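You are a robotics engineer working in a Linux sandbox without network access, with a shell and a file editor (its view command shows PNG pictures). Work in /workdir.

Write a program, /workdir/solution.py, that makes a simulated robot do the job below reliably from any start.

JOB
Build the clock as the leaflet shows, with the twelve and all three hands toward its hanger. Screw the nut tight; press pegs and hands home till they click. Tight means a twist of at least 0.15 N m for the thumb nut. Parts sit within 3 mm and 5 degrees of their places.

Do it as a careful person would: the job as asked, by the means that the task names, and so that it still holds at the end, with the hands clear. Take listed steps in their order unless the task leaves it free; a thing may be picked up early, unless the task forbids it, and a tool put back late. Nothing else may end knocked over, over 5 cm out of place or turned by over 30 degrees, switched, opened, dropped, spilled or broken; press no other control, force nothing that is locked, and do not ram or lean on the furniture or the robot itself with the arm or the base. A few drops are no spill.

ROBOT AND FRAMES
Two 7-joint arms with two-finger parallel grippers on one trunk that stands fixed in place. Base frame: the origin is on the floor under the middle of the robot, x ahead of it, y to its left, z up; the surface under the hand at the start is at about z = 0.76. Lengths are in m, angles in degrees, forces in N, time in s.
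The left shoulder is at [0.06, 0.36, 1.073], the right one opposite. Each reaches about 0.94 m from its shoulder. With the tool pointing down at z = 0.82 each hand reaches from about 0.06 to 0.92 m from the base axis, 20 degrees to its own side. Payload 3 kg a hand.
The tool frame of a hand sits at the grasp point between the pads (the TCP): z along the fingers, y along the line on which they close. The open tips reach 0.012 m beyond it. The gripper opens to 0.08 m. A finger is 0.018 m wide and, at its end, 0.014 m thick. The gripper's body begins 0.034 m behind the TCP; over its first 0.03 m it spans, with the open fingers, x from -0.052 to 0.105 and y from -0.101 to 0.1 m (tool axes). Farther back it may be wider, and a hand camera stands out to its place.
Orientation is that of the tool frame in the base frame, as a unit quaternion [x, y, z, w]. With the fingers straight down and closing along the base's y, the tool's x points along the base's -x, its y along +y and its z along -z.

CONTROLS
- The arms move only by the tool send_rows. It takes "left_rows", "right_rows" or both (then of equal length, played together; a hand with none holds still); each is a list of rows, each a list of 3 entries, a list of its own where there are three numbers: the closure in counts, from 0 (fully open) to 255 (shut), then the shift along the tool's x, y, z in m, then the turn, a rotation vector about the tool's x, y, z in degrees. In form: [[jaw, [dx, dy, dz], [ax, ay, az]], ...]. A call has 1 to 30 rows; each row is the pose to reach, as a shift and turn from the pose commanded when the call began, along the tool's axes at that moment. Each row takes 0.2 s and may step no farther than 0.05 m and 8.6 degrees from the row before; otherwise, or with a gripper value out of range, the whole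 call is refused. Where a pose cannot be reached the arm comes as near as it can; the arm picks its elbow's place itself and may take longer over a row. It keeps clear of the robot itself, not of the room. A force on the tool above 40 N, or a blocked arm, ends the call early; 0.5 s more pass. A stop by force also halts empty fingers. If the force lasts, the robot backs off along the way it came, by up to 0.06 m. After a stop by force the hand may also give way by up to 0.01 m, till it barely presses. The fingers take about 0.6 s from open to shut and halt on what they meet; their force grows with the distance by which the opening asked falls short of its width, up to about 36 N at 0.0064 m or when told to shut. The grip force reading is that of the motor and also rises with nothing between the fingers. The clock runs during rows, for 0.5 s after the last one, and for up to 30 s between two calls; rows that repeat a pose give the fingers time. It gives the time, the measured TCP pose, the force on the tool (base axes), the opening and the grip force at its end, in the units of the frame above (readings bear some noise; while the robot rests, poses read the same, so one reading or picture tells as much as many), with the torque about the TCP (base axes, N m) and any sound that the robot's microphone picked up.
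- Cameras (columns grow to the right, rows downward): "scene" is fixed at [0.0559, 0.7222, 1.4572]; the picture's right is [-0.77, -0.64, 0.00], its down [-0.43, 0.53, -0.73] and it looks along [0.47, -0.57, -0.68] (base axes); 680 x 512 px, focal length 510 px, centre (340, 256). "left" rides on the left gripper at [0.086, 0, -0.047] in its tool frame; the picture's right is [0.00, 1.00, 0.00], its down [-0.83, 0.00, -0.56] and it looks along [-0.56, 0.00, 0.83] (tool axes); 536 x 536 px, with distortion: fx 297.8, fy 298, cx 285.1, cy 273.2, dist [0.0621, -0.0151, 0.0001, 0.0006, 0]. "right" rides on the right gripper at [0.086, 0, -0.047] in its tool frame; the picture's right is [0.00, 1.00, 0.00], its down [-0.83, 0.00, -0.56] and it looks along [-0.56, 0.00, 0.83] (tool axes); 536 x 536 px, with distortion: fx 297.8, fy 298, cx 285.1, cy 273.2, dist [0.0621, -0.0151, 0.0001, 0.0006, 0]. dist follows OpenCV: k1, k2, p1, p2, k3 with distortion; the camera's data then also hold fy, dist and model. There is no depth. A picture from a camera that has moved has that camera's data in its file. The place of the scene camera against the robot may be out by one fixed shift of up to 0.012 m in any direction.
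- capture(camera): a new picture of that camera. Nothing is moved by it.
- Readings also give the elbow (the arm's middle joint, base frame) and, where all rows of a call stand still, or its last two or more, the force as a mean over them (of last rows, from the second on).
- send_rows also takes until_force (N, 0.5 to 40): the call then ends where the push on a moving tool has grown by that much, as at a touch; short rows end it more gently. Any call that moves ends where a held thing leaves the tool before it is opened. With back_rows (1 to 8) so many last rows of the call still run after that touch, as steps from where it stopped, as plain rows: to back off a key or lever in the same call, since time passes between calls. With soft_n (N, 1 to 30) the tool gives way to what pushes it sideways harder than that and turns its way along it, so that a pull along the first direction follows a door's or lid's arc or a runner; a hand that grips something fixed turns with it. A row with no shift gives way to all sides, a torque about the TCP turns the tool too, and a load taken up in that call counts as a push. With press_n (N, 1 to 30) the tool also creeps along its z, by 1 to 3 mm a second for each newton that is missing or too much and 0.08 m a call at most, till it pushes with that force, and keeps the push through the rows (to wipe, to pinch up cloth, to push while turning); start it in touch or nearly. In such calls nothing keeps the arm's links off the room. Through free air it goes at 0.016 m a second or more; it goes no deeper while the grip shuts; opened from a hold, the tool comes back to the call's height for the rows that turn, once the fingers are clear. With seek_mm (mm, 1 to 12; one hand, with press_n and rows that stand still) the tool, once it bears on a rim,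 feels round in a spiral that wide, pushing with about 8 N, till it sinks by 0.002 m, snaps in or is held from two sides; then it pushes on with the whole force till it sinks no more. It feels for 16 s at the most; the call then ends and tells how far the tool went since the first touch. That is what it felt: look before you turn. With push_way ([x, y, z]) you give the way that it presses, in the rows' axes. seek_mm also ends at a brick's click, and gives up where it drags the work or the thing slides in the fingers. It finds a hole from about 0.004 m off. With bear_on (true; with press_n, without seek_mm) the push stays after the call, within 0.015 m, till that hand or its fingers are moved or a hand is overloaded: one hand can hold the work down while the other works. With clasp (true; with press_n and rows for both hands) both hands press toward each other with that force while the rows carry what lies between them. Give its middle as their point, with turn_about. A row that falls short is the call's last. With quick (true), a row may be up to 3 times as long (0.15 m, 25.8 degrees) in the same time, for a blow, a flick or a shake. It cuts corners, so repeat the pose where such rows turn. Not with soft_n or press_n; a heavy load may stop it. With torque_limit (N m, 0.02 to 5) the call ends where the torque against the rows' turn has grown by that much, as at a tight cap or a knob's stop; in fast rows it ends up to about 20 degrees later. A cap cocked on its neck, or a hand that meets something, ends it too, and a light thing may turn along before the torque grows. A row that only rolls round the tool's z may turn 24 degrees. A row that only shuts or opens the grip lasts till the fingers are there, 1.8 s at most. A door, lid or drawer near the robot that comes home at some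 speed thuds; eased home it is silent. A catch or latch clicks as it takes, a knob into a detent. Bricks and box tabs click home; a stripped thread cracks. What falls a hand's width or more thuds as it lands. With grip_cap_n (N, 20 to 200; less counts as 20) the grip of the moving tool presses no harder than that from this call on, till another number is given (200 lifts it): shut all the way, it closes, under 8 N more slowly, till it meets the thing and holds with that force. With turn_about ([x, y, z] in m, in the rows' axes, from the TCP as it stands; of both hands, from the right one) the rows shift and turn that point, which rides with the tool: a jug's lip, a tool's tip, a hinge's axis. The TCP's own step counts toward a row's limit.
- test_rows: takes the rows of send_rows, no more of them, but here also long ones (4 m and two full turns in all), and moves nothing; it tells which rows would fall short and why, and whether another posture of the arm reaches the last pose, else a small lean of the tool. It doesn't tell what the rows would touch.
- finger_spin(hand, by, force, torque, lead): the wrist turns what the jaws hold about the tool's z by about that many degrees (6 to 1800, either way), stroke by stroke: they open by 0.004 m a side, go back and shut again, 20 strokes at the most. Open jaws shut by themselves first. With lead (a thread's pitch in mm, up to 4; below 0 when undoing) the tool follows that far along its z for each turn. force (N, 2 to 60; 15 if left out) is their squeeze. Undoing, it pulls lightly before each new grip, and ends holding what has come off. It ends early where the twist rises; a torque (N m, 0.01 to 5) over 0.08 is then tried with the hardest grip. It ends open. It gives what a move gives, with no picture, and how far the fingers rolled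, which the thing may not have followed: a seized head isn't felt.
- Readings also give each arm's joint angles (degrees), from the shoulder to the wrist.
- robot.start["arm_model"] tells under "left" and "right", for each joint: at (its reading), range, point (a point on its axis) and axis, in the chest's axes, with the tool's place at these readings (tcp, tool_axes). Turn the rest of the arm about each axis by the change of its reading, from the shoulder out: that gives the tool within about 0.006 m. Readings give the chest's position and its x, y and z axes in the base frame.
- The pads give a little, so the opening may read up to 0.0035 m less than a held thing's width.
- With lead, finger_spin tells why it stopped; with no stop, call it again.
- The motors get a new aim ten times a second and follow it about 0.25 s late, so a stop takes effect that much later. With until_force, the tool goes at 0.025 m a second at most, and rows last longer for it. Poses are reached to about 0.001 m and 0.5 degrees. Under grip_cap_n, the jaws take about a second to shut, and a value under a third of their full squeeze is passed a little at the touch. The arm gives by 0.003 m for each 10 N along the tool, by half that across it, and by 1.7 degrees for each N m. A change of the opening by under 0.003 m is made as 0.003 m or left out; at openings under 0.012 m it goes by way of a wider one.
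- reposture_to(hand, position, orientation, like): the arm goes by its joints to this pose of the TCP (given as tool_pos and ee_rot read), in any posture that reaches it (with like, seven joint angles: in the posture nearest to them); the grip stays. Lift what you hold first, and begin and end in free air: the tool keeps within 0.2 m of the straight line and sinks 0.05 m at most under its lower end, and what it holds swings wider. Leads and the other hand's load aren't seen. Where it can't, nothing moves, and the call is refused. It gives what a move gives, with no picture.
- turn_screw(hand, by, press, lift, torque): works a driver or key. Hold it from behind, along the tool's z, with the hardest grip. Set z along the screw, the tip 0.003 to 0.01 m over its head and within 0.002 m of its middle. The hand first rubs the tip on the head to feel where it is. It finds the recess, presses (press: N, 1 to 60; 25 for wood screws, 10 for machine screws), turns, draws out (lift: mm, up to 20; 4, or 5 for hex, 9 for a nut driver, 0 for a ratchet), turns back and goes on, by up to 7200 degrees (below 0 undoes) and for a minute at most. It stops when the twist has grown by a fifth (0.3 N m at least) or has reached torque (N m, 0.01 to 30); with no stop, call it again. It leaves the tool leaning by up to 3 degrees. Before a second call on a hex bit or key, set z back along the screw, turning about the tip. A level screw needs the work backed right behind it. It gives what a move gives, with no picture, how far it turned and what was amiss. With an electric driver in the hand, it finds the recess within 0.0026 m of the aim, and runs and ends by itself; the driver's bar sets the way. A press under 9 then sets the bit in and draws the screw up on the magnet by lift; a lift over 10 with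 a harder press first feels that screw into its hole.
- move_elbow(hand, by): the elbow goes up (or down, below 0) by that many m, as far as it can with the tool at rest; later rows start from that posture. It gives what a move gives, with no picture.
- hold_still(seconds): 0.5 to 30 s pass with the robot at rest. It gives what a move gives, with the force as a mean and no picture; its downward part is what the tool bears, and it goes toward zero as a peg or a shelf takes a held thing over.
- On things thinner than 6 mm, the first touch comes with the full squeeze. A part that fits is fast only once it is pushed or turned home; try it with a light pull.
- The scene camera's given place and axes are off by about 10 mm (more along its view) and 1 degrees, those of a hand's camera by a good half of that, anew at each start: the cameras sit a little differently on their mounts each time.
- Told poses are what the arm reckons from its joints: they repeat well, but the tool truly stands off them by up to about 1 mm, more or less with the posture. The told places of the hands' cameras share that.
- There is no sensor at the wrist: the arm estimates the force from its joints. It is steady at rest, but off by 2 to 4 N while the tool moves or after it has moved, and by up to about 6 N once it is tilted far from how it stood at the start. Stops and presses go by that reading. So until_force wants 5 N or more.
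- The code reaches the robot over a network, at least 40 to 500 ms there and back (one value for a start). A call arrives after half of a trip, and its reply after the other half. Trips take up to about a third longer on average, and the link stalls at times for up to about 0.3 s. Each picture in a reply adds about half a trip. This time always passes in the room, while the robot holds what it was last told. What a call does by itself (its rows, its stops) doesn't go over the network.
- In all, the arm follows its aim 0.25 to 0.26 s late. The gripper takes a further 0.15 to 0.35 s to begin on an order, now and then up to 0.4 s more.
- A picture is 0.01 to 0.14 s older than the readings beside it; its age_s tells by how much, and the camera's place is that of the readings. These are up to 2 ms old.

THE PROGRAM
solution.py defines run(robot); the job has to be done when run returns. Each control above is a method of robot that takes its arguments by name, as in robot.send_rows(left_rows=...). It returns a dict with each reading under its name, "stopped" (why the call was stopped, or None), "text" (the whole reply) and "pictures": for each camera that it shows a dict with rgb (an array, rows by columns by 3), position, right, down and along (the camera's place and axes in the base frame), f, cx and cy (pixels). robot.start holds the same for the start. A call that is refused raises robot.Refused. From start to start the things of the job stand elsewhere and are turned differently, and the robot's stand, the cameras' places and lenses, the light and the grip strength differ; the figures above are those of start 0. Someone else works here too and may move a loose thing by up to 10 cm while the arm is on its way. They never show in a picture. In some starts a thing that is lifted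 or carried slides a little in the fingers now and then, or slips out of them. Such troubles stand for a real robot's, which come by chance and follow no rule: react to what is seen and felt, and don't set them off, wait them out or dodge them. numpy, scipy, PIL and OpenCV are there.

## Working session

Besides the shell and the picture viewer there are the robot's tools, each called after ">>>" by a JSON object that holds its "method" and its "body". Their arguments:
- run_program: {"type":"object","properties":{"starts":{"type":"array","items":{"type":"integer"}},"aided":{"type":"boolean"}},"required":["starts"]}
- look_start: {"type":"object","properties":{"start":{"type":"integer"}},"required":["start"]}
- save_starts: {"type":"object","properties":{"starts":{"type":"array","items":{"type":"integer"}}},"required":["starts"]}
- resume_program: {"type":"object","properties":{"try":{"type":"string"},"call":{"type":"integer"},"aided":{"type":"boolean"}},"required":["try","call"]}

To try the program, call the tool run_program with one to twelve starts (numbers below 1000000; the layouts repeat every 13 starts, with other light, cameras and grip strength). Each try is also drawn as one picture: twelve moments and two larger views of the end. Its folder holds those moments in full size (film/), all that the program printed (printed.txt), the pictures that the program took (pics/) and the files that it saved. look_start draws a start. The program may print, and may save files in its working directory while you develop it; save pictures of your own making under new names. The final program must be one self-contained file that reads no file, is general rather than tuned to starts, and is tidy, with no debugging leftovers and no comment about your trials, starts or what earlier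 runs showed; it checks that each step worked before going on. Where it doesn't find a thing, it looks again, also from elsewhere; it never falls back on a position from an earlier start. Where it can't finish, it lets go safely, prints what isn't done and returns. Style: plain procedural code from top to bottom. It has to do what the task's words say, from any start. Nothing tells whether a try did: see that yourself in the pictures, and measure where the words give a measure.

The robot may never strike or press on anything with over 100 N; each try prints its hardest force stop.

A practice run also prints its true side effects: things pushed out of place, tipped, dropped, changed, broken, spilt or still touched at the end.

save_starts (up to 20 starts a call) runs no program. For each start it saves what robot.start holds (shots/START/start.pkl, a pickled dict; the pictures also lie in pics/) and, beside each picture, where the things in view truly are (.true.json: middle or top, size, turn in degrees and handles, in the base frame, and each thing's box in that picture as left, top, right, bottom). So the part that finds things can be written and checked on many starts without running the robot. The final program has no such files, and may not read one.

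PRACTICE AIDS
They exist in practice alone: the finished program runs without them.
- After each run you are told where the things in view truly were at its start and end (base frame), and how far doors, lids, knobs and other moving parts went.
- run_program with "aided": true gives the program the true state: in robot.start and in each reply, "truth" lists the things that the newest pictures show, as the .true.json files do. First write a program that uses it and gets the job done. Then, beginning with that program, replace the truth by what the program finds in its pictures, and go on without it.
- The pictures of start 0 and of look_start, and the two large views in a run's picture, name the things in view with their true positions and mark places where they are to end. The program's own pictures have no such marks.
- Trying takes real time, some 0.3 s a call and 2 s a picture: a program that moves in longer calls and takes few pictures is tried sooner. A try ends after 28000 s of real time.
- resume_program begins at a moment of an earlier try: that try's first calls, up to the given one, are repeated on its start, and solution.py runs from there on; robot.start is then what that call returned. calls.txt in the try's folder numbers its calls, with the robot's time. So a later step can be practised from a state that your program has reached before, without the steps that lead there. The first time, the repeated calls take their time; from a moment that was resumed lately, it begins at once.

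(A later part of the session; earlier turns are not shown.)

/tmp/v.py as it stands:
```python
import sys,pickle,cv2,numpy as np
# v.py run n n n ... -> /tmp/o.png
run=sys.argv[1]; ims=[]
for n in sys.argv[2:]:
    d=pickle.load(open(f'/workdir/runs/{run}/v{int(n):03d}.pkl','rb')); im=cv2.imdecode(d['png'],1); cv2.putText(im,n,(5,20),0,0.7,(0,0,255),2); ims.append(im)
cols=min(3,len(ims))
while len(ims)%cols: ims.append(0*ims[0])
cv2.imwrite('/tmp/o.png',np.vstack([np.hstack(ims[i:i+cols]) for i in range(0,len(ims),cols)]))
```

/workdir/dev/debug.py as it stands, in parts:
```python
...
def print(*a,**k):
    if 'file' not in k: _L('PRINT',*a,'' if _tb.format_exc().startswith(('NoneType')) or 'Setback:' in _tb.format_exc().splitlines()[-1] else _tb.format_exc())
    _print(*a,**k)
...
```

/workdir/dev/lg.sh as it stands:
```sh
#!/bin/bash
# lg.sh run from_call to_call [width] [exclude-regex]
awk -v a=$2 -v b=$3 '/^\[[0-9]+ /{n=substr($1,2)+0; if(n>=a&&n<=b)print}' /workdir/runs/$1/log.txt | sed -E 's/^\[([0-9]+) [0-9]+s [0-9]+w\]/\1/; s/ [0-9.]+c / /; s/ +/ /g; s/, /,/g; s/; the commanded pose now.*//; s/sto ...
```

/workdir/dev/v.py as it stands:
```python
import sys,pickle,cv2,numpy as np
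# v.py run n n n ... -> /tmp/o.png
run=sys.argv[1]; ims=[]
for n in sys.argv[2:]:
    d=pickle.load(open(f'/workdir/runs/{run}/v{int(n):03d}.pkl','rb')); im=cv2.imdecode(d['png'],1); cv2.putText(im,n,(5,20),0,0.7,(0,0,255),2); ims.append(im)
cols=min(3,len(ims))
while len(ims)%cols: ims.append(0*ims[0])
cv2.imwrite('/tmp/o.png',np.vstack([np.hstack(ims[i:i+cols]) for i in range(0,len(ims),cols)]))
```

View /tmp/o.png

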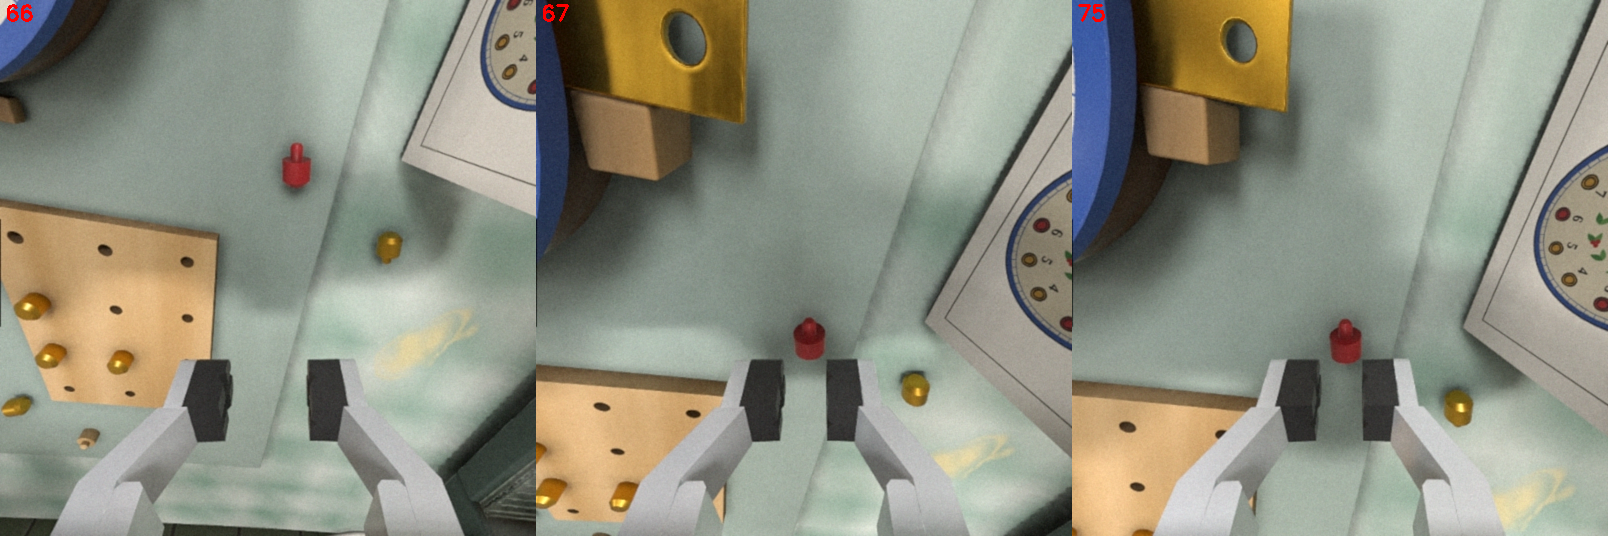

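```bash
cd /workdir; for r in runs/032_start* runs/029_start*; do b=$(basename $r); dev/lg.sh $b 0 5000 170 'prior' | grep -B3 "did not close" | grep -v look_again | sed "s/^/${b:9} /" | grep -v -- '--'; done
```

```text
117 287 plan_grip v67 left hand over c4.0 [-80,0,0] b[92.9,144.2,14.2] w0.006 o0.014
117 289 left {uf7} [0.5736,0.018,0.7974] F [-1.1,0.0,-2.4] gap 0.0137 ["TOUCH r4
117 290 PRINT Setback: the fingers did not close on the red peg. 
117 313 plan_grip v75 left hand over c5.3 [-80,10,0] b[93.2,143.0,15.2] w0.006 o0.014
117 315 left {uf7} [0.5742,0.014,0.8031] F [-2.1,-0.8,-0.2] gap 0.0137 ["TOUCH r2
117 316 PRINT Setback: the fingers did not close on the red peg. 
117 402 plan_grip v97 right hand over c0.0 [-15,0,0] b[72.7,-129.5,31.8] w0.006 o0.014
117 406 right {uf6} [0.5535,-0.2544,0.8003] F [0.4,0.6,-0.7] gap 0.0084 ["TOUCH r3
117 408 PRINT Setback: the fingers did not close on the red peg. 
118 467 plan_grip v100 left hand over c1.4 [0,0,0] b[118.9,196.0,27.5] w0.006 o0.014
118 470 plan_grip v101 left hand over c1.2 [0,0,0] b[118.7,196.3,27.5] w0.006 o0.014
118 476 PRINT Setback: the fingers did not close on the gold peg. 
122 272 plan_grip v63 right hand over c5.5 [-11,-12,0] b[-113.7,-33.3,15.9] w0.006 o0.014
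122 274 right {uf7} [0.5142,-0.1557,0.7919] F [-0.6,-0.5,0.2] gap 0.0145 ["TOUCH r4
122 275 PRINT Setback: the fingers did not close on the red peg. 
122 304 plan_grip v73 right hand over c2.8 [-12,0,0] b[-111.1,-33.8,14.2] w0.006 o0.014
122 306 right {uf7} [0.5188,-0.157,0.79] F [-0.6,-1.0,0.4] gap 0.0138 ["TOUCH r5
122 307 PRINT Setback: the fingers did not close on the red peg. 
123 805 plan_grip v173 right hand over c1.4 [39,0,0] b[-122.0,-117.0,17.5] w0.006 o0.014
123 808 plan_grip v174 right hand over c1.4 [39,0,0] b[-122.0,-117.1,17.5] w0.006 o0.014
123 814 PRINT Setback: the fingers did not close on the gold peg. 
123 986 plan_grip v214 left shift c10.5 [-35,0,0] b[-104.9,173.8,54.5] w0.014 o0.022
123 989 plan_grip v215 left shift c10.2 [-40,0,0] b[-104.5,174.5,54.5] w0.014 o0.022
123 993 PRINT Setback: the fingers did not close on the gold peg. 
123 1207 plan_grip v261 left shift c10.5 [-56,0,0] b[-100.7,174.1,54.5] w0.014 o0.022
123 1210 plan_grip v262 left shift c10.2 [-60,0,0] b[-101.9,176.1,54.5] w0.014 o0.022
123 1214 PRINT Setback: the fingers did not close on the gold peg. 
123 1236 plan_grip v270 left shift c11.5 [-59,10,0] b[-98.9,175.9,53.0] w0.014 o0.022
123 1239 plan_grip v271 left shift c10.5 [-57,10,0] b[-99.8,177.0,52.1] w0.014 o0.022
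123 1243 PRINT Setback: the fingers did not close on the gold peg. 
123 1299 plan_grip v291 right shift c11.2 [118,0,0] b[-99.4,179.0,54.5] w0.014 o0.022
123 1302 plan_grip v292 right shift c11.1 [119,0,0] b[-99.7,178.9,54.5] w0.014 o0.022
123 1306 PRINT Setback: the fingers did not close on the gold peg. 
124 804 plan_grip v164 left shift c10.7 [-86,0,0] b[-222.3,449.5,14.4] w0.01 o0.018
124 807 left {} [0.4076,0.3239,0.7854] F [1.4,0.6,0.5] gap 0.0 ['stopped in row 1 (left hand): the force on the tool passed its limit at 40 N (the readings are from after the
124 808 PRINT Setback: the fingers did not close on the second hand. 
111 539 plan_grip v107 left hand over c5.1 [-45,-12,0] b[84.9,63.0,15.0] w0.006 o0.014
111 542 plan_grip v108 left hand over c4.8 [-45,-12,0] b[84.2,63.5,18.2] w0.006 o0.014
111 546 PRINT Setback: the fingers did not close on the gold peg. 
111 592 plan_grip v121 right hand over c0.4 [-7,0,0] b[63.3,-158.8,16.1] w0.006 o0.014
111 595 plan_grip v122 right hand over c0.4 [-7,0,0] b[63.4,-158.9,15.8] w0.006 o0.014
111 599 PRINT Setback: the fingers did not close on the gold peg. 
112 345 plan_grip v67 right hand over c0.1 [98,0,0] b[-69.2,-244.0,4.8] w0.006 o0.014
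112 348 plan_grip v68 right hand over c0.0 [99,0,0] b[-68.8,-244.1,5.8] w0.006 o0.014
112 352 PRINT Setback: the fingers did not close on the red peg. 
112 463 plan_grip v86 right hand over c1.3 [-125,10,0] b[-25.0,-233.2,6.2] w0.006 o0.014
112 466 plan_grip v87 right hand over c1.2 [-125,10,0] b[-24.8,-233.1,5.1] w0.006 o0.014
112 470 PRINT Setback: the fingers did not close on the gold peg. 
```

```bash
cd /workdir; sed -n 286,292p runs/032_start117/calls.txt | cut -c1-250; grep -n "^\[289 \|^\[315 " runs/032_start117/log.txt; ls runs/032_start117/film | head -20
```

```text
286 564.7 s capture
287 566.3 s send_rows
288 567.7 s send_rows
289 568.5 s send_rows
290 569.6 s send_rows
291 570.8 s send_rows
292 572.6 s send_rows
161:[289 568s 834w]     send_rows left {'until_force': 7} [0.5736, 0.018, 0.7974] F [-1.1, 0.0, -2.4] gap 0.0137 ["stopped in row 4 (left hand): the force on the tool changed by as much as was asked; the commanded pose now lies on the row's line, as far along as the tool got"]
185:[315 611s 874w]     send_rows left {'until_force': 7} [0.5742, 0.014, 0.8031] F [-2.1, -0.8, -0.2] gap 0.0137 ["stopped in row 2 (left hand): the force on the tool changed by as much as was asked; the commanded pose now lies on the row's line, as far along as the tool got"]
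00_0s.png
01_35s.png
02_86s.png
03_129s.png
04_182s.png
05_386s.png
06_601s.png
07_835s.png
08_1086s.png
09_1268s.png
10_1483s.png
11_1650s.png
```

```bash
cd /workdir; dev/lg.sh 032_start122 263 345 175 'prior|step_aside'; cd dev; python v.py 032_start122 62 63 73
```

```text
263 attempt v59 ==== set_peg 6 True
263 plan_grip v59 right shift c11.2 [138,0,0] b[-93.4,-33.3,15.5] w0.0165 o0.025
265 look_again v60 red peg b[-94.3,-37.5,7.0] up-0.47 hd169.3 err[-1.1,1.0,1.7] true yaw-12 tilt90 q0.93 n1
265 plan_grip v60 right hand over c3.6 [-11,25,0] b[-107.5,-35.0,22.0] w0.006 o0.014
267 look_again v61 red peg b[-93.8,-37.4,7.0] up-0.00 hd167.2 err[-1.0,1.4,-0.0] true yaw-12 tilt90 q0.91 n2
267 plan_grip v61 right hand over c6.0 [-13,-12,0] b[-113.8,-32.8,15.9] w0.006 o0.014
269 look_again v62 red peg b[-93.8,-37.5,7.0] up0.00 hd167.4 err[-1.0,1.2,-0.0] true yaw-12 tilt90 q0.92 n3
269 plan_grip v62 right hand over c5.2 [-13,-12,0] b[-113.9,-33.0,15.9] w0.006 o0.014
272 look_again v63 red peg b[-93.5,-37.4,7.0] up0.00 hd168.6 err[-0.7,1.3,-0.0] true yaw-12 tilt90 q0.92 n4
272 plan_grip v63 right hand over c5.5 [-11,-12,0] b[-113.7,-33.3,15.9] w0.006 o0.014
274 right {uf7} [0.5142,-0.1557,0.7919] F [-0.6,-0.5,0.2] gap 0.0145 ["TOUCH r4
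275 PRINT Setback: the fingers did not close on the red peg. 
290 survey v68 
292 track_dial v69 [0.5695 0.1011 0.8066] -0.76
292 peg_stands v69 9 False
292 plan_grip v69 right hand over c6.0 [-11,10,-12] b[-110.3,-36.2,18.2] w0.006 o0.011
295 look_again v70 red peg b[-93.0,-37.7,7.0] up-0.00 hd168.2 err[-0.2,1.0,-0.0] true yaw-12 tilt90 q0.94 n1
295 plan_grip v70 right hand over c4.5 [-12,0,0] b[-111.1,-33.9,14.2] w0.006 o0.014
298 look_again v71 red peg b[-93.6,-37.5,6.0] up-1.00 hd101.9 err[2.6,0.5,2.5] true yaw-12 tilt90 q0.85 n2
298 plan_grip v71 right hand over c0.0 [-15,0,0] b[-93.6,-37.5,27.5] w0.006 o0.014
301 look_again v72 red peg b[-93.2,-37.7,7.0] up-0.00 hd167.3 err[-0.4,1.1,-0.0] true yaw-12 tilt90 q0.93 n3
301 plan_grip v72 right hand over c3.2 [-13,0,0] b[-111.3,-33.6,14.2] w0.006 o0.014
304 look_again v73 red peg b[-93.0,-37.7,7.0] up0.00 hd167.7 err[-0.2,1.0,-0.0] true yaw-12 tilt90 q0.94 n4
304 plan_grip v73 right hand over c2.8 [-12,0,0] b[-111.1,-33.8,14.2] w0.006 o0.014
306 right {uf7} [0.5188,-0.157,0.79] F [-0.6,-1.0,0.4] gap 0.0138 ["TOUCH r5
307 PRINT Setback: the fingers did not close on the red peg. 
321 survey v78 
323 track_dial v79 [0.5695 0.1011 0.8067] -0.77
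323 peg_stands v79 9 False
323 plan_grip v79 right hand over c3.8 [-12,10,0] b[-109.2,-34.2,18.5] w0.006 o0.014
326 look_again v80 red peg b[-93.3,-37.3,7.0] up0.00 hd168.0 err[-0.5,1.4,-0.0] true yaw-12 tilt90 q0.95 n1
326 plan_grip v80 right hand over c5.0 [-12,10,0] b[-109.5,-33.9,18.5] w0.006 o0.014
329 look_again v81 red peg b[-93.4,-37.4,7.0] up-0.00 hd167.3 err[-0.6,1.3,-0.0] true yaw-12 tilt90 q0.95 n2
329 plan_grip v81 right hand over c4.6 [-13,10,0] b[-109.6,-33.8,18.5] w0.006 o0.014
335 pick_up v81 right hand over gap 0.0045
338 see_load v82 right hold[-14.9,0.0,9.0] ax[-0.98 0. -0.17] red peg b[-0.3,-18.5,102.6] up0.77 hd-90.2 err[-0.1,0.4,-1.1] true yaw52 tilt42
345 hand_over v83 right left
```

View /tmp/o.png

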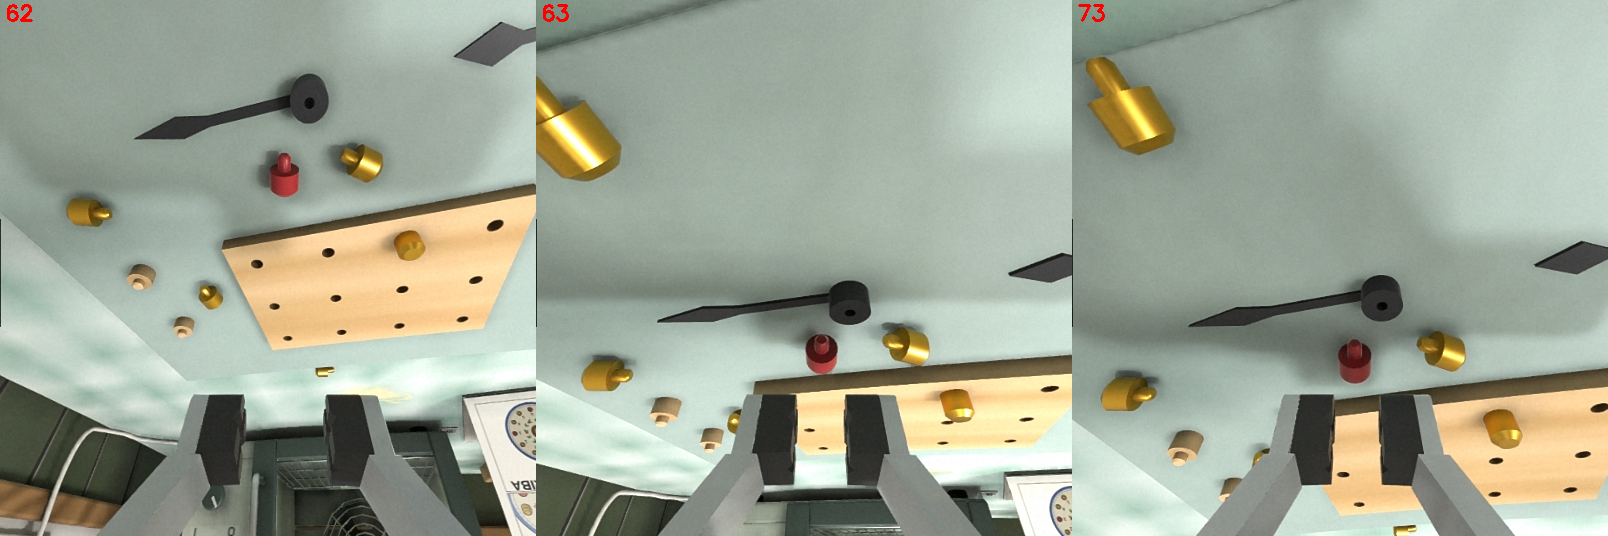

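```bash
cd /workdir; grep -n "minute hand b" runs/032_start122/log.txt | cut -c1-170 | head -12; dev/lg.sh 032_start122 731 762 175 'prior|step_aside'; cd dev; python v.py 032_start122 141 142 144 145 146 147
```

```text
25:      minute hand b[-125.7, -20.5, 4.5] up1.00 hd-90.0 q0.78
162:      minute hand b[-125.7, -20.7, 4.5] up1.00 hd-90.0 q0.77
189:      minute hand b[-126.0, -20.5, 4.5] up1.00 hd-90.3 q0.77
356:      minute hand b[-125.4, -21.4, 4.5] up1.00 hd-91.0 q0.77
394:[733 1488s 2209w] look_again v141 0.2c minute hand b[-125.0, -21.1, 4.5] up1.00 hd-91.2 q0.91 n1
396:[736 1492s 2214w] look_again v142 0.7c minute hand b[-125.0, -21.3, 4.5] up1.00 hd-91.3 q0.90 n2
404:      minute hand b[-79.4, 103.5, 7.5] up0.00 hd57.0 q0.61
408:[761 1545s 2264w] look_again v150 0.3c minute hand b[-78.6, 103.8, 7.5] up-0.00 hd-144.0 q0.62 n1
413:      minute hand b[-78.6, 103.8, 7.5] up-0.00 hd-144.0 q0.62
420:      minute hand b[-78.6, 103.8, 7.5] up-0.00 hd-144.0 q0.62
427:      minute hand b[-78.6, 103.8, 7.5] up-0.00 hd-144.0 q0.62
434:      minute hand b[-78.6, 103.8, 7.5] up-0.00 hd-144.0 q0.62
731 locate_shaft v140 True [0.5678 0.1008 0.7692]
731 seen_on_shaft v140 hour hand b[-60.7,224.6,63.4] up1.00 hd0.2
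731 attempt v140 ==== press_hand hour hand True
731 plan_grip v140 right fit c0.3 [111,0,0] b[-125.4,-21.4,13.5] w0.015 o0.023
733 look_again v141 minute hand b[-125.0,-21.1,4.5] up1.00 hd-91.2 q0.91 n1
733 plan_grip v141 right fit c0.1 [111,0,0] b[-125.0,-21.1,13.5] w0.015 o0.023
736 look_again v142 minute hand b[-125.0,-21.3,4.5] up1.00 hd-91.3 q0.90 n2
736 plan_grip v142 right fit c0.0 [111,0,0] b[-125.0,-21.3,13.5] w0.015 o0.023
740 pick_up v142 right fit gap 0.0132
741 reposture_to right {} [0.549,-0.0139,0.8783] F [-1.2,1.3,-2.1] gap 0.0 ['stopped (right hand): the held thing left the tool; the commanded pose is now the measured one']
741 PRINT Setback: the minute hand slipped out of the fingers. 
754 survey v147 
758 locate_shaft v149 True [0.5693 0.1006 0.7695]
758 seen_on_shaft v149 None
758 plan_grip v149 right shift c10.5 [57,0,0] b[-82.7,98.5,16.5] w0.009 o0.017
761 look_again v150 minute hand b[-78.6,103.8,7.5] up-0.00 hd-144.0 q0.62 n1
761 PRINT Setback: the minute hand cannot be gripped where it lies. 
```

View /tmp/o.png

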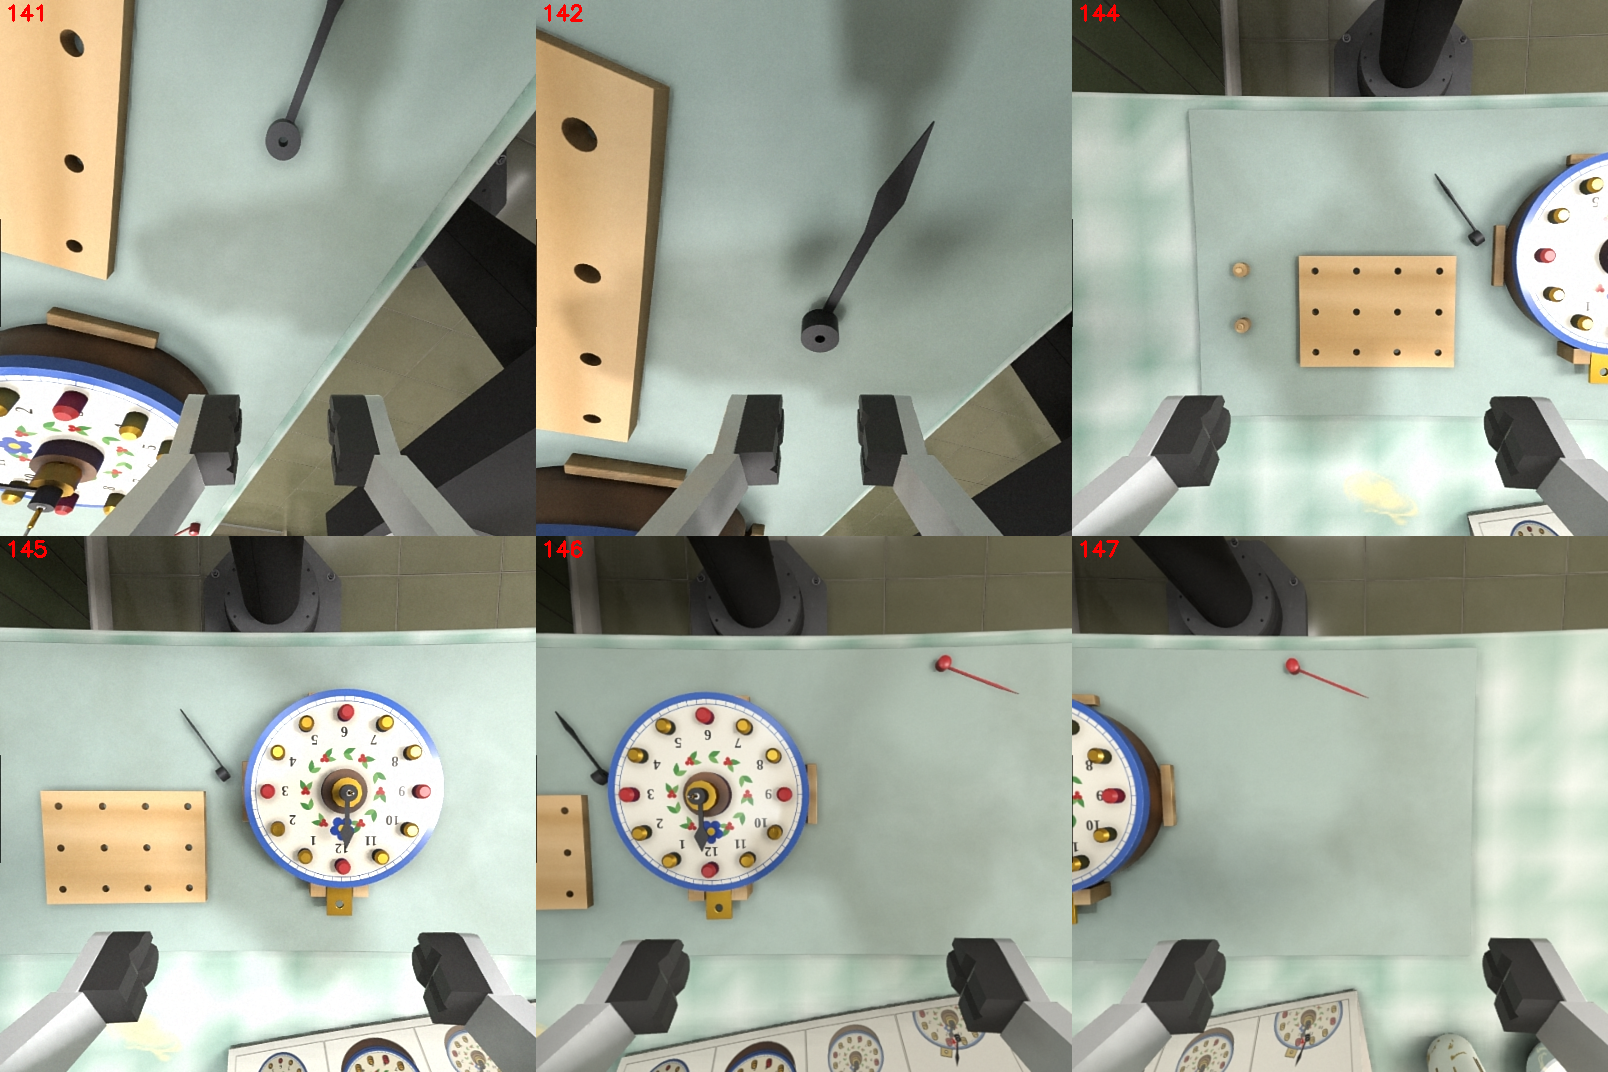

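```bash
cd /workdir; dev/lg.sh 032_start123 0 60 175 'prior|step_aside' | grep -i "calib\|shaft\|hanger"; dev/lg.sh 032_start123 485 660 185 'prior|step_aside|plan_grip|look_again'
```

```text
20 calibrate v8 right [-0.8,-2.4,1.0] [-0.36 -0.3 -0.09] off[0.5,-0.4,-1.2] board[ 0.6301 -0.1256 0.769 ] -0.01
36 calibrate v15 left [1.2,2.6,4.4] [-0.3 -0.27 0.01] off[0.2,-0.1,1.1] board[ 0.6301 -0.1256 0.769 ] -0.01
48 locate_shaft v20 True [0.5702 0.0989 0.769 ]
48 locate_hanger v20 True -0.16
485 attempt v106 ==== set_peg 4 True
496 pick_up v108 right hand over gap 0.005
499 see_load v109 right hold[-14.8,-0.0,9.0] ax[-1. 0. 0.] gold peg b[0.1,-18.1,104.6] up0.70 hd-90.4 err[0.1,-2.2,1.1] true yaw26 tilt58
506 hand_over v110 right left
508 see_load v111 left hold[-0.3,0.1,8.8] ax[ 0.03 -0. -1. ] gold peg b[-123.2,188.4,83.4] up1.00 hd172.6 err[-2.2,-0.1,-0.1] true yaw-90 tilt13
508 track_dial v111 [0.5695 0.0989 0.8064] -0.15
511 left {uf6} [0.5163,0.0611,0.8279] F [-0.9,-1.3,1.0] gap 0.0129 ["TOUCH r5
514 left {uf6} [0.508,0.0628,0.8281] F [2.3,-2.6,2.0] gap 0.0129 ["TOUCH r4
517 left {uf6} [0.509,0.0626,0.8261] F [-0.9,-2.1,3.0] gap 0.0129 ["TOUCH r5
518 left {'press_n': 22,'seek_mm': 3} [0.5107,0.0624,0.8183] F [0.8,0.0,1.0] gap 0.0129 ['the left tool went since the first touch: [0.0015,-0.0001,-0.0071]','stopped in row 3 (left han
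523 track_dial v112 [0.5695 0.099 0.8066] -0.12
523 peg_stands v112 5 False
523 PRINT Setback: the gold peg does not stand in the hole of the 5. 
538 survey v117 
540 track_dial v118 [0.5705 0.0984 0.8064] -0.16
540 peg_stands v118 5 False
551 pick_up v120 right hand over gap 0.005
555 see_load v121 right hold[-15.1,0.0,6.5] ax[-1. 0. 0.01] gold peg b[-0.3,-20.1,106.2] up0.70 hd-90.1 err[-0.2,-0.2,-0.2] true yaw27 tilt43
562 hand_over v122 right left
564 see_load v123 left hold[-0.2,-0.1,8.4] ax[ 0.01 0. -1. ] gold peg b[-122.3,187.8,84.0] up1.00 hd-160.8 err[-1.2,0.2,0.5] true yaw-85 tilt3
564 track_dial v123 [0.5696 0.0989 0.8063] -0.30
567 left {uf6} [0.5157,0.0606,0.832] F [1.2,-1.0,0.9] gap 0.0129 ["TOUCH r4
570 left {uf6} [0.5071,0.0635,0.8278] F [0.4,-1.3,4.2] gap 0.0129 ["TOUCH r5
571 left {'press_n': 22,'seek_mm': 3} [0.5071,0.063,0.8183] F [-0.2,0.4,3.0] gap 0.0129 ['the left tool went since the first touch: [0.0001,-0.0001,-0.009]','heard: snap','stopped in ro
573 attempt v123 ==== set_peg 5 True
584 pick_up v125 right hand over gap 0.005
587 see_load v126 right hold[-15.1,-0.0,7.1] ax[-1. 0. 0.] gold peg b[-0.3,-19.3,106.3] up0.70 hd-90.0 err[-0.2,0.6,-1.2] true yaw-50 tilt45
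594 hand_over v127 right left
597 see_load v128 left hold[-0.5,-0.1,6.9] ax[ 0.02 0. -1. ] gold peg b[-122.3,259.4,85.7] up1.00 hd-58.6 err[-0.1,0.8,1.2] true yaw-11 tilt0
597 track_dial v128 [0.5702 0.0985 0.8073] 0.03
600 left {uf6} [0.5026,0.1437,0.8271] F [-0.1,-0.5,2.5] gap 0.0129 ["TOUCH r4
603 left {uf6} [0.5075,0.1354,0.8259] F [1.0,-2.0,2.3] gap 0.0129 ["TOUCH r5
604 left {'press_n': 22,'seek_mm': 3} [0.508,0.1339,0.8191] F [-1.0,-1.6,4.3] gap 0.0129 ['the left tool went since the first touch: [0.0006,-0.0012,-0.0062]','stopped in row 3 (left ha
608 track_dial v129 [0.5702 0.098 0.8069] 0.02
608 peg_stands v129 7 False
608 PRINT Setback: the gold peg does not stand in the hole of the 7. 
624 survey v134 
626 track_dial v135 [0.5704 0.0983 0.8065] -0.04
626 peg_stands v135 7 False
635 pick_up v137 left fit gap 0.0129
637 see_load v138 left hold[-0.2,-0.0,7.3] ax[-0. 0. -1.] gold peg b[-121.9,259.0,85.5] up1.00 hd38.6 err[2.3,-3.5,-2.0] true yaw-15 tilt14
637 track_dial v138 [0.57 0.0984 0.8071] 0.15
640 left {uf6} [0.5029,0.1431,0.8244] F [0.4,0.1,1.3] gap 0.0129 ["TOUCH r5
643 left {uf6} [0.5074,0.1337,0.824] F [0.8,0.0,-0.4] gap 0.0129 ["TOUCH r5
646 left {uf6} [0.5069,0.1361,0.824] F [1.4,1.1,1.4] gap 0.0129 ["TOUCH r5
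649 left {uf6} [0.5085,0.1327,0.8237] F [0.2,-0.5,1.7] gap 0.0129 ["TOUCH r5
650 left {'press_n': 22,'seek_mm': 3} [0.5104,0.1296,0.8188] F [-0.4,-1.5,2.7] gap 0.0129 ['the left tool went since the first touch: [0.0019,-0.0033,-0.0051]','stopped in row 3 (left h
654 track_dial v139 [0.5699 0.0984 0.8068] 0.28
654 peg_stands v139 7 False
654 PRINT Setback: the gold peg does not stand in the hole of the 7. 
```

```bash
cd /workdir/dev; cat > t14.py <<'E'
import re,sys,glob
for f in sorted(glob.glob(f'/workdir/runs/{sys.argv[1]}*/log.txt')):
    print(f.split('/')[-2]); L=open(f).read().split('\n'); cur=None
    for l in L:
        m=re.search(r'see_load v(\d+) \S+ (\w+) hold\[(.*?)\] ax\[(.*?)\] (\w+) peg .*err\[(.*?)\] true yaw\S+ tilt(\d+)',l)
        if m and abs(float(m[3].split(',')[0]))<8:
            cur=dict(v=m[1],arm=m[2][0],hz=float(m[3].split(',')[2]),err=m[6].replace(' ',''),tilt=m[7],t=[]); continue
        if cur is None: continue
        m=re.search(r"until_force': 6\} \[(.*?)\] F \[(.*?)\].*?row (\d)",l)
        if m: cur['t'].append(f"{(float(m[1].split(',')[2])-0.806)*1000-cur['hz']-13:.1f}r{m[3]}"); continue
        m=re.search(r"seek_mm': 3\} \[(.*?)\].*touch: \[(.*?)\]",l)
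        if m:
            print('  ',cur['v'],cur['arm'],cur['hz'],cur['err'],'t'+cur['tilt'],' '.join(cur['t']),[round(float(x)*1000,1) for x in m[2].split(',')],'' if 'snap' in l else 'NO'); cur=None
E
python t14.py 032_start12[023]; python t14.py 032_start11[78]
```

```text
032_start120
   70 l 8.4 -1.8,-0.2,0.6 t1 0.4r5 -0.8r5 [0.2, 0.3, -6.9] 
   75 r 9.9 -0.0,1.1,-0.7 t1 -0.7r5 -1.3r5 [2.4, 0.8, -5.4] 
   80 l 6.8 -0.0,-0.8,1.4 t1 1.1r5 0.5r4 [0.8, 0.2, -7.6] 
   85 l 6.6 -0.1,0.3,2.0 t1 1.6r4 1.6r4 0.5r5 [0.2, 0.7, -6.5] 
   88 r 8.9 -0.3,-0.6,0.3 t1 0.4r5 -0.6r5 [-0.1, -0.2, -5.5] 
   91 r 8.6 0.3,-0.5,1.3 t0 0.8r5 -0.3r5 [-0.2, -0.1, -5.6] 
   96 r 8.6 -1.5,-2.1,0.4 t1 -0.0r5 0.8r4 -0.1r5 -0.4r5 -0.5r5 [1.3, 1.4, -5.3] NO
   108 l 10.4 -1.2,-1.6,1.2 t0 13.9r4 9.7r3 [1.8, 0.4, -1.4] NO
   113 l 8.6 -2.0,-0.9,0.1 t1 -0.0r4 0.7r4 0.4r4 -0.1r4 -0.1r5 -1.3r5 [-0.1, 0.1, -6.8] 
   118 r 8.2 -0.6,0.8,-0.3 t1 -0.2r5 -0.2r5 -0.2r5 [-0.1, -0.2, -6.8] 
   123 l 6.9 -0.9,-1.5,0.1 t2 0.6r4 -0.4r5 [0.0, 0.4, -6.1] 
   129 l 7.8 -0.9,-1.1,0.3 t1 0.4r5 -0.5r5 [0.5, 0.3, -6.5] 
   141 l 7.8 -1.6,-0.5,0.9 t2 0.9r5 -0.1r5 [1.3, -0.2, -6.8] 
032_start122
   49 l 9.6 -1.3,0.4,0.6 t2 0.4r5 -0.6r5 [-0.4, 0.0, -5.8] 
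   54 l 8.0 -1.6,0.0,0.8 t2 0.4r5 0.4r5 0.3r5 [0.1, -0.4, -5.7] 
   59 r 7.3 -3.0,-0.2,0.4 t1 -0.1r5 0.6r4 -0.4r5 [0.3, 0.1, -6.1] 
   84 l 8.3 -0.3,-0.1,1.1 t2 1.1r5 0.7r5 0.1r5 [-0.1, -0.5, -5.5] 
   87 r 9.2 -1.5,1.7,0.7 t3 0.4r5 -0.3r5 [0.4, 0.1, -5.6] 
   94 l 7.4 0.1,1.5,1.2 t1 1.4r4 0.2r5 [0.2, 0.0, -5.3] 
   99 r 7.4 -2.5,-0.8,0.5 t1 0.1r5 0.3r5 -0.0r5 [0.1, 0.0, -6.0] 
   104 r 8.4 -3.5,1.4,0.4 t1 -0.3r5 -1.3r5 [-0.9, -0.4, -6.0] 
   109 l 8.1 -0.2,0.2,1.6 t0 1.0r4 2.0r3 1.1r5 1.9r3 0.9r4 -0.2r5 [-0.1, 0.3, -5.4] 
   114 l 8.0 -0.6,-0.7,1.3 t3 0.8r5 -0.4r5 [-0.1, 0.0, -5.6] 
   120 l 8.5 -2.2,-0.7,0.3 t1 -0.2r5 -0.1r5 -0.2r5 0.4r4 -0.2r5 -0.2r5 -0.2r5 [0.4, 0.1, -6.1] 
   133 r 7.1 -3.0,1.1,0.8 t2 0.2r5 [-1.7, 0.0, -5.7] 
032_start123
   50 r 9.0 -0.5,-0.2,0.1 t1 -0.0r5 -0.8r5 [0.6, -0.2, -8.2] 
   55 l 7.0 0.0,-0.2,1.7 t1 1.0r4 -0.0r5 [-0.1, 0.4, -6.9] 
   63 r 8.7 -1.6,1.5,-0.5 t3 -2.1r3 [-0.9, 0.2, -6.7] 
   95 l 7.0 0.3,0.0,1.2 t1 1.1r5 1.7r4 1.9r4 0.9r4 0.8r4 1.6r4 0.4r4 [-1.6, -0.3, -8.1] NO
   100 r 8.9 -0.0,0.3,1.3 t0 0.8r5 [0.0, -0.1, -5.5] 
   103 r 9.7 -1.3,0.3,0.4 t1 0.5r4 -0.4r5 [0.1, -0.1, -6.2] 
   106 r 7.6 0.1,-0.4,1.8 t1 1.6r3 0.1r5 [0.5, 0.2, -8.1] 
   111 l 8.8 -2.2,-0.1,-0.1 t13 0.1r5 0.3r4 -1.7r5 [1.5, -0.1, -7.1] NO
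   123 l 8.4 -1.2,0.2,0.5 t3 4.6r4 0.4r5 [0.1, -0.1, -9.0] 
   128 l 6.9 -0.1,0.8,1.2 t0 1.2r4 -0.0r5 [0.6, -1.2, -6.2] NO
   138 l 7.3 2.3,-3.5,-2.0 t14 -1.9r5 -2.3r5 -2.3r5 -2.6r5 [1.9, -3.3, -5.1] NO
   151 r 8.5 -0.8,1.5,-0.7 t3 -0.4r5 -0.1r5 -0.4r5 0.2r4 -0.5r5 -0.4r4 -0.5r5 [-0.3, 0.3, -7.1] 
   190 l 8.1 -1.1,0.4,0.6 t1 0.8r4 1.3r4 0.4r4 0.1r5 [-1.7, 2.5, -6.8] NO
   204 l 6.7 0.1,0.2,1.6 t1 4.6r6 8.9r3 -2.8r5 [1.7, -0.9, -4.6] NO
   228 r 9.7 -2.1,-0.7,0.2 t5 -0.4r5 -0.2r5 [-0.1, -0.2, -7.5] NO
   252 r 8.7 -2.2,-1.8,-1.3 t2 -1.6r5 [0.1, 0.0, -5.9] 
032_start117
   49 r 9.8 1.6,0.3,1.0 t0 0.6r5 [0.2, 0.1, -5.6] 
   57 l 6.8 -0.2,-0.5,0.4 t1 0.3r4 -0.6r5 [-0.3, -0.3, -5.7] 
   62 l 6.3 0.6,0.3,1.1 t1 1.1r4 0.3r5 [-0.1, 0.3, -6.2] 
   108 l 7.5 -0.8,-1.4,0.3 t1 -0.5r5 -0.6r5 -0.3r5 -0.5r5 [-0.2, -0.2, -5.8] 
   111 r 9.1 -0.4,-0.1,1.2 t1 1.1r4 0.3r5 [-0.1, -0.1, -5.6] 
   114 r 9.0 0.5,0.9,1.3 t0 0.7r4 [0.0, 0.0, -5.2] 
   117 r 8.9 0.6,-0.3,0.4 t0 0.9r5 -0.2r5 [-0.1, -0.3, -5.4] 
   122 l 7.2 -1.7,0.3,-0.1 t1 0.1r5 0.1r4 0.1r4 0.7r4 1.0r4 0.6r4 -0.3r5 -0.3r5 0.3r4 [-0.6, 0.0, -5.7] 
   130 l 8.7 1.0,-0.5,0.2 t1 -0.4r5 0.7r5 -0.5r4 -1.6r5 [-0.1, -0.2, -6.9] 
   139 l 7.8 -0.4,-1.6,-0.0 t1 -0.1r5 0.7r5 -0.3r5 -1.0r5 [-0.2, -0.3, -6.3] 
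   154 l 9.1 -0.9,-1.1,-0.1 t1 -0.5r5 0.5r5 -0.6r5 -1.3r5 [-0.5, -0.1, -7.4] 
   161 l 8.5 -2.3,0.9,-0.6 t1 -0.7r5 -0.6r5 -0.9r5 0.2r5 -1.0r5 -0.8r5 -0.7r5 -0.2r5 -1.0r5 [-1.4, 1.0, -8.0] 
032_start118
   68 l 8.6 -1.2,-0.3,0.0 t0 0.1r5 -0.9r5 [0.1, 0.2, -5.8] 
   75 r 9.7 -0.9,2.0,-2.0 t1 -1.4r5 -1.5r5 -1.3r5 -2.1r5 [0.0, 0.0, -5.4] 
   85 l 7.6 -1.1,0.7,0.8 t1 0.5r4 1.5r4 1.3r4 0.3r5 -0.6r5 [-0.2, 0.2, -6.8] 
   94 l 7.5 0.2,-0.7,0.4 t1 0.3r4 1.2r4 0.4r4 -0.9r5 [0.0, 0.3, -6.2] 
   97 r 9.1 -0.5,1.2,0.5 t0 1.0r5 -0.1r5 [0.0, -0.1, -5.6] 
   116 l 8.4 -0.5,-1.6,0.9 t2 0.3r5 0.2r4 0.4r5 [0.2, 0.4, -5.6] 
   121 l 8.5 -2.6,-0.5,0.8 t1 0.8r4 -0.3r5 [-0.5, -0.3, -5.7] 
   126 l 7.4 -2.3,0.1,0.5 t1 0.3r5 1.2r4 0.4r5 -0.3r5 [0.1, 0.0, -5.8] 
   131 r 8.9 -1.2,1.9,0.4 t1 -0.0r5 -0.9r5 [-0.6, 0.8, -5.8] 
   139 l 7.5 -1.0,-1.9,0.2 t0 0.1r5 -0.1r5 -0.1r5 [0.1, 0.1, -5.8] 
   145 l 9.1 -3.0,-0.6,0.0 t1 -0.5r5 0.7r4 -0.3r5 -1.7r5 [0.1, 0.1, -5.8] 
   150 r 9.0 -1.9,0.9,-0.3 t6 -0.1r5 0.5r4 -1.4r5 [1.4, 1.3, -2.2] NO
   171 r 6.3 -1.0,0.2,1.1 t1 0.4r5 [-0.2, -0.1, -5.9] 
```

```bash
cd /workdir; dev/lg.sh 032_start123 1181 1310 175 'prior|step_aside|track_dial|peg_stands|survey'; cd dev; python v.py 032_start123 253 254 261 262 271 292
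```

```text
1181 attempt v252 ==== set_peg 10 True
1181 plan_grip v252 right shift c11.4 [140,0,0] b[-106.5,176.1,56.0] w0.014 o0.022
1184 look_again v253 gold peg b[-101.4,173.4,44.0] up-0.00 hd-52.6 err[3.9,-3.0,-0.0] true yaw20 tilt90 q0.65 n1
1184 plan_grip v253 right shift c11.0 [127,-12,0] b[-102.5,174.9,51.8] w0.014 o0.022
1187 PRINT Setback: the gold peg is not where it was. 
1204 plan_grip v260 left shift c11.2 [-46,10,0] b[-102.6,174.0,54.9] w0.014 o0.022
1207 look_again v261 gold peg b[-100.7,174.1,44.0] up-0.00 hd-56.0 err[4.3,-2.4,-0.0] true yaw20 tilt90 q0.65 n1
1207 plan_grip v261 left shift c10.5 [-56,0,0] b[-100.7,174.1,54.5] w0.014 o0.022
1210 look_again v262 gold peg b[-100.1,173.1,44.0] up-0.69 hd-59.9 err[4.3,-2.6,2.4] true yaw20 tilt90 q0.65 n2
1210 plan_grip v262 left shift c10.2 [-60,0,0] b[-101.9,176.1,54.5] w0.014 o0.022
1214 PRINT Setback: the fingers did not close on the gold peg. 
1231 plan_grip v268 right shift c11.0 [120,-12,0] b[-101.1,174.8,51.8] w0.014 o0.022
1233 look_again v269 gold peg b[-98.1,174.0,44.0] up0.00 hd-75.8 err[2.9,-4.0,-0.0] true yaw18 tilt90 q0.65 n1
1233 plan_grip v269 left shift c15.2 [-76,25,0] b[-98.0,173.9,58.3] w0.014 o0.022
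1236 look_again v270 gold peg b[-97.9,174.2,44.0] up0.00 hd-59.3 err[4.0,-3.3,-0.0] true yaw18 tilt90 q0.64 n2
1236 plan_grip v270 left shift c11.5 [-59,10,0] b[-98.9,175.9,53.0] w0.014 o0.022
1239 look_again v271 gold peg b[-97.3,173.1,44.0] up-0.00 hd-56.5 err[4.8,-4.4,-0.0] true yaw18 tilt90 q0.64 n3
1239 plan_grip v271 left shift c10.5 [-57,10,0] b[-99.8,177.0,52.1] w0.014 o0.022
1243 PRINT Setback: the fingers did not close on the gold peg. 
1260 plan_grip v277 right shift c12.1 [123,0,0] b[-100.6,178.1,54.5] w0.014 o0.022
1262 look_again v278 gold peg b[-96.7,174.7,44.0] up0.00 hd-75.7 err[3.3,-4.3,-0.0] true yaw16 tilt90 q0.66 n1
1262 plan_grip v278 left shift c15.1 [-76,25,0] b[-96.7,174.6,58.3] w0.014 o0.022
1265 look_again v279 gold peg b[-96.6,174.4,44.0] up0.00 hd-62.9 err[4.1,-4.3,-0.0] true yaw16 tilt90 q0.65 n2
1265 plan_grip v279 right shift c12.3 [117,0,0] b[-98.2,177.5,54.5] w0.014 o0.022
1268 look_again v280 gold peg b[-96.7,174.3,44.0] up-0.00 hd-64.5 err[3.9,-4.4,-0.0] true yaw16 tilt90 q0.65 n3
1268 plan_grip v280 right shift c10.6 [115,0,0] b[-98.2,177.5,54.5] w0.014 o0.022
1271 PRINT Setback: the gold peg is not where it was. 
1287 plan_grip v287 right shift c11.4 [115,0,0] b[-98.3,176.7,54.5] w0.014 o0.022
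1289 look_again v288 gold peg b[-96.6,174.7,44.0] up0.00 hd-75.8 err[3.4,-4.3,-0.0] true yaw16 tilt90 q0.65 n1
1289 plan_grip v288 left shift c15.2 [-76,25,0] b[-96.6,174.6,58.3] w0.014 o0.022
1292 look_again v289 gold peg b[-96.6,174.4,44.0] up0.00 hd-77.1 err[3.3,-4.6,-0.0] true yaw16 tilt90 q0.65 n2
1292 plan_grip v289 left shift c14.1 [-77,25,0] b[-96.6,174.3,58.3] w0.014 o0.022
1295 look_again v290 gold peg b[-96.5,173.6,44.0] up-0.00 hd-62.8 err[4.3,-5.0,-0.0] true yaw16 tilt90 q0.64 n3
1295 plan_grip v290 right shift c12.6 [117,0,0] b[-99.2,179.0,54.5] w0.014 o0.022
1299 look_again v291 gold peg b[-96.5,173.8,44.0] up-0.00 hd-61.9 err[4.2,-4.9,-0.0] true yaw16 tilt90 q0.64 n4
1299 plan_grip v291 right shift c11.2 [118,0,0] b[-99.4,179.0,54.5] w0.014 o0.022
1302 look_again v292 gold peg b[-96.8,173.7,44.0] up0.00 hd-60.6 err[4.1,-4.9,-0.0] true yaw16 tilt90 q0.64 n5
1302 plan_grip v292 right shift c11.1 [119,0,0] b[-99.7,178.9,54.5] w0.014 o0.022
1306 PRINT Setback: the fingers did not close on the gold peg. 
```

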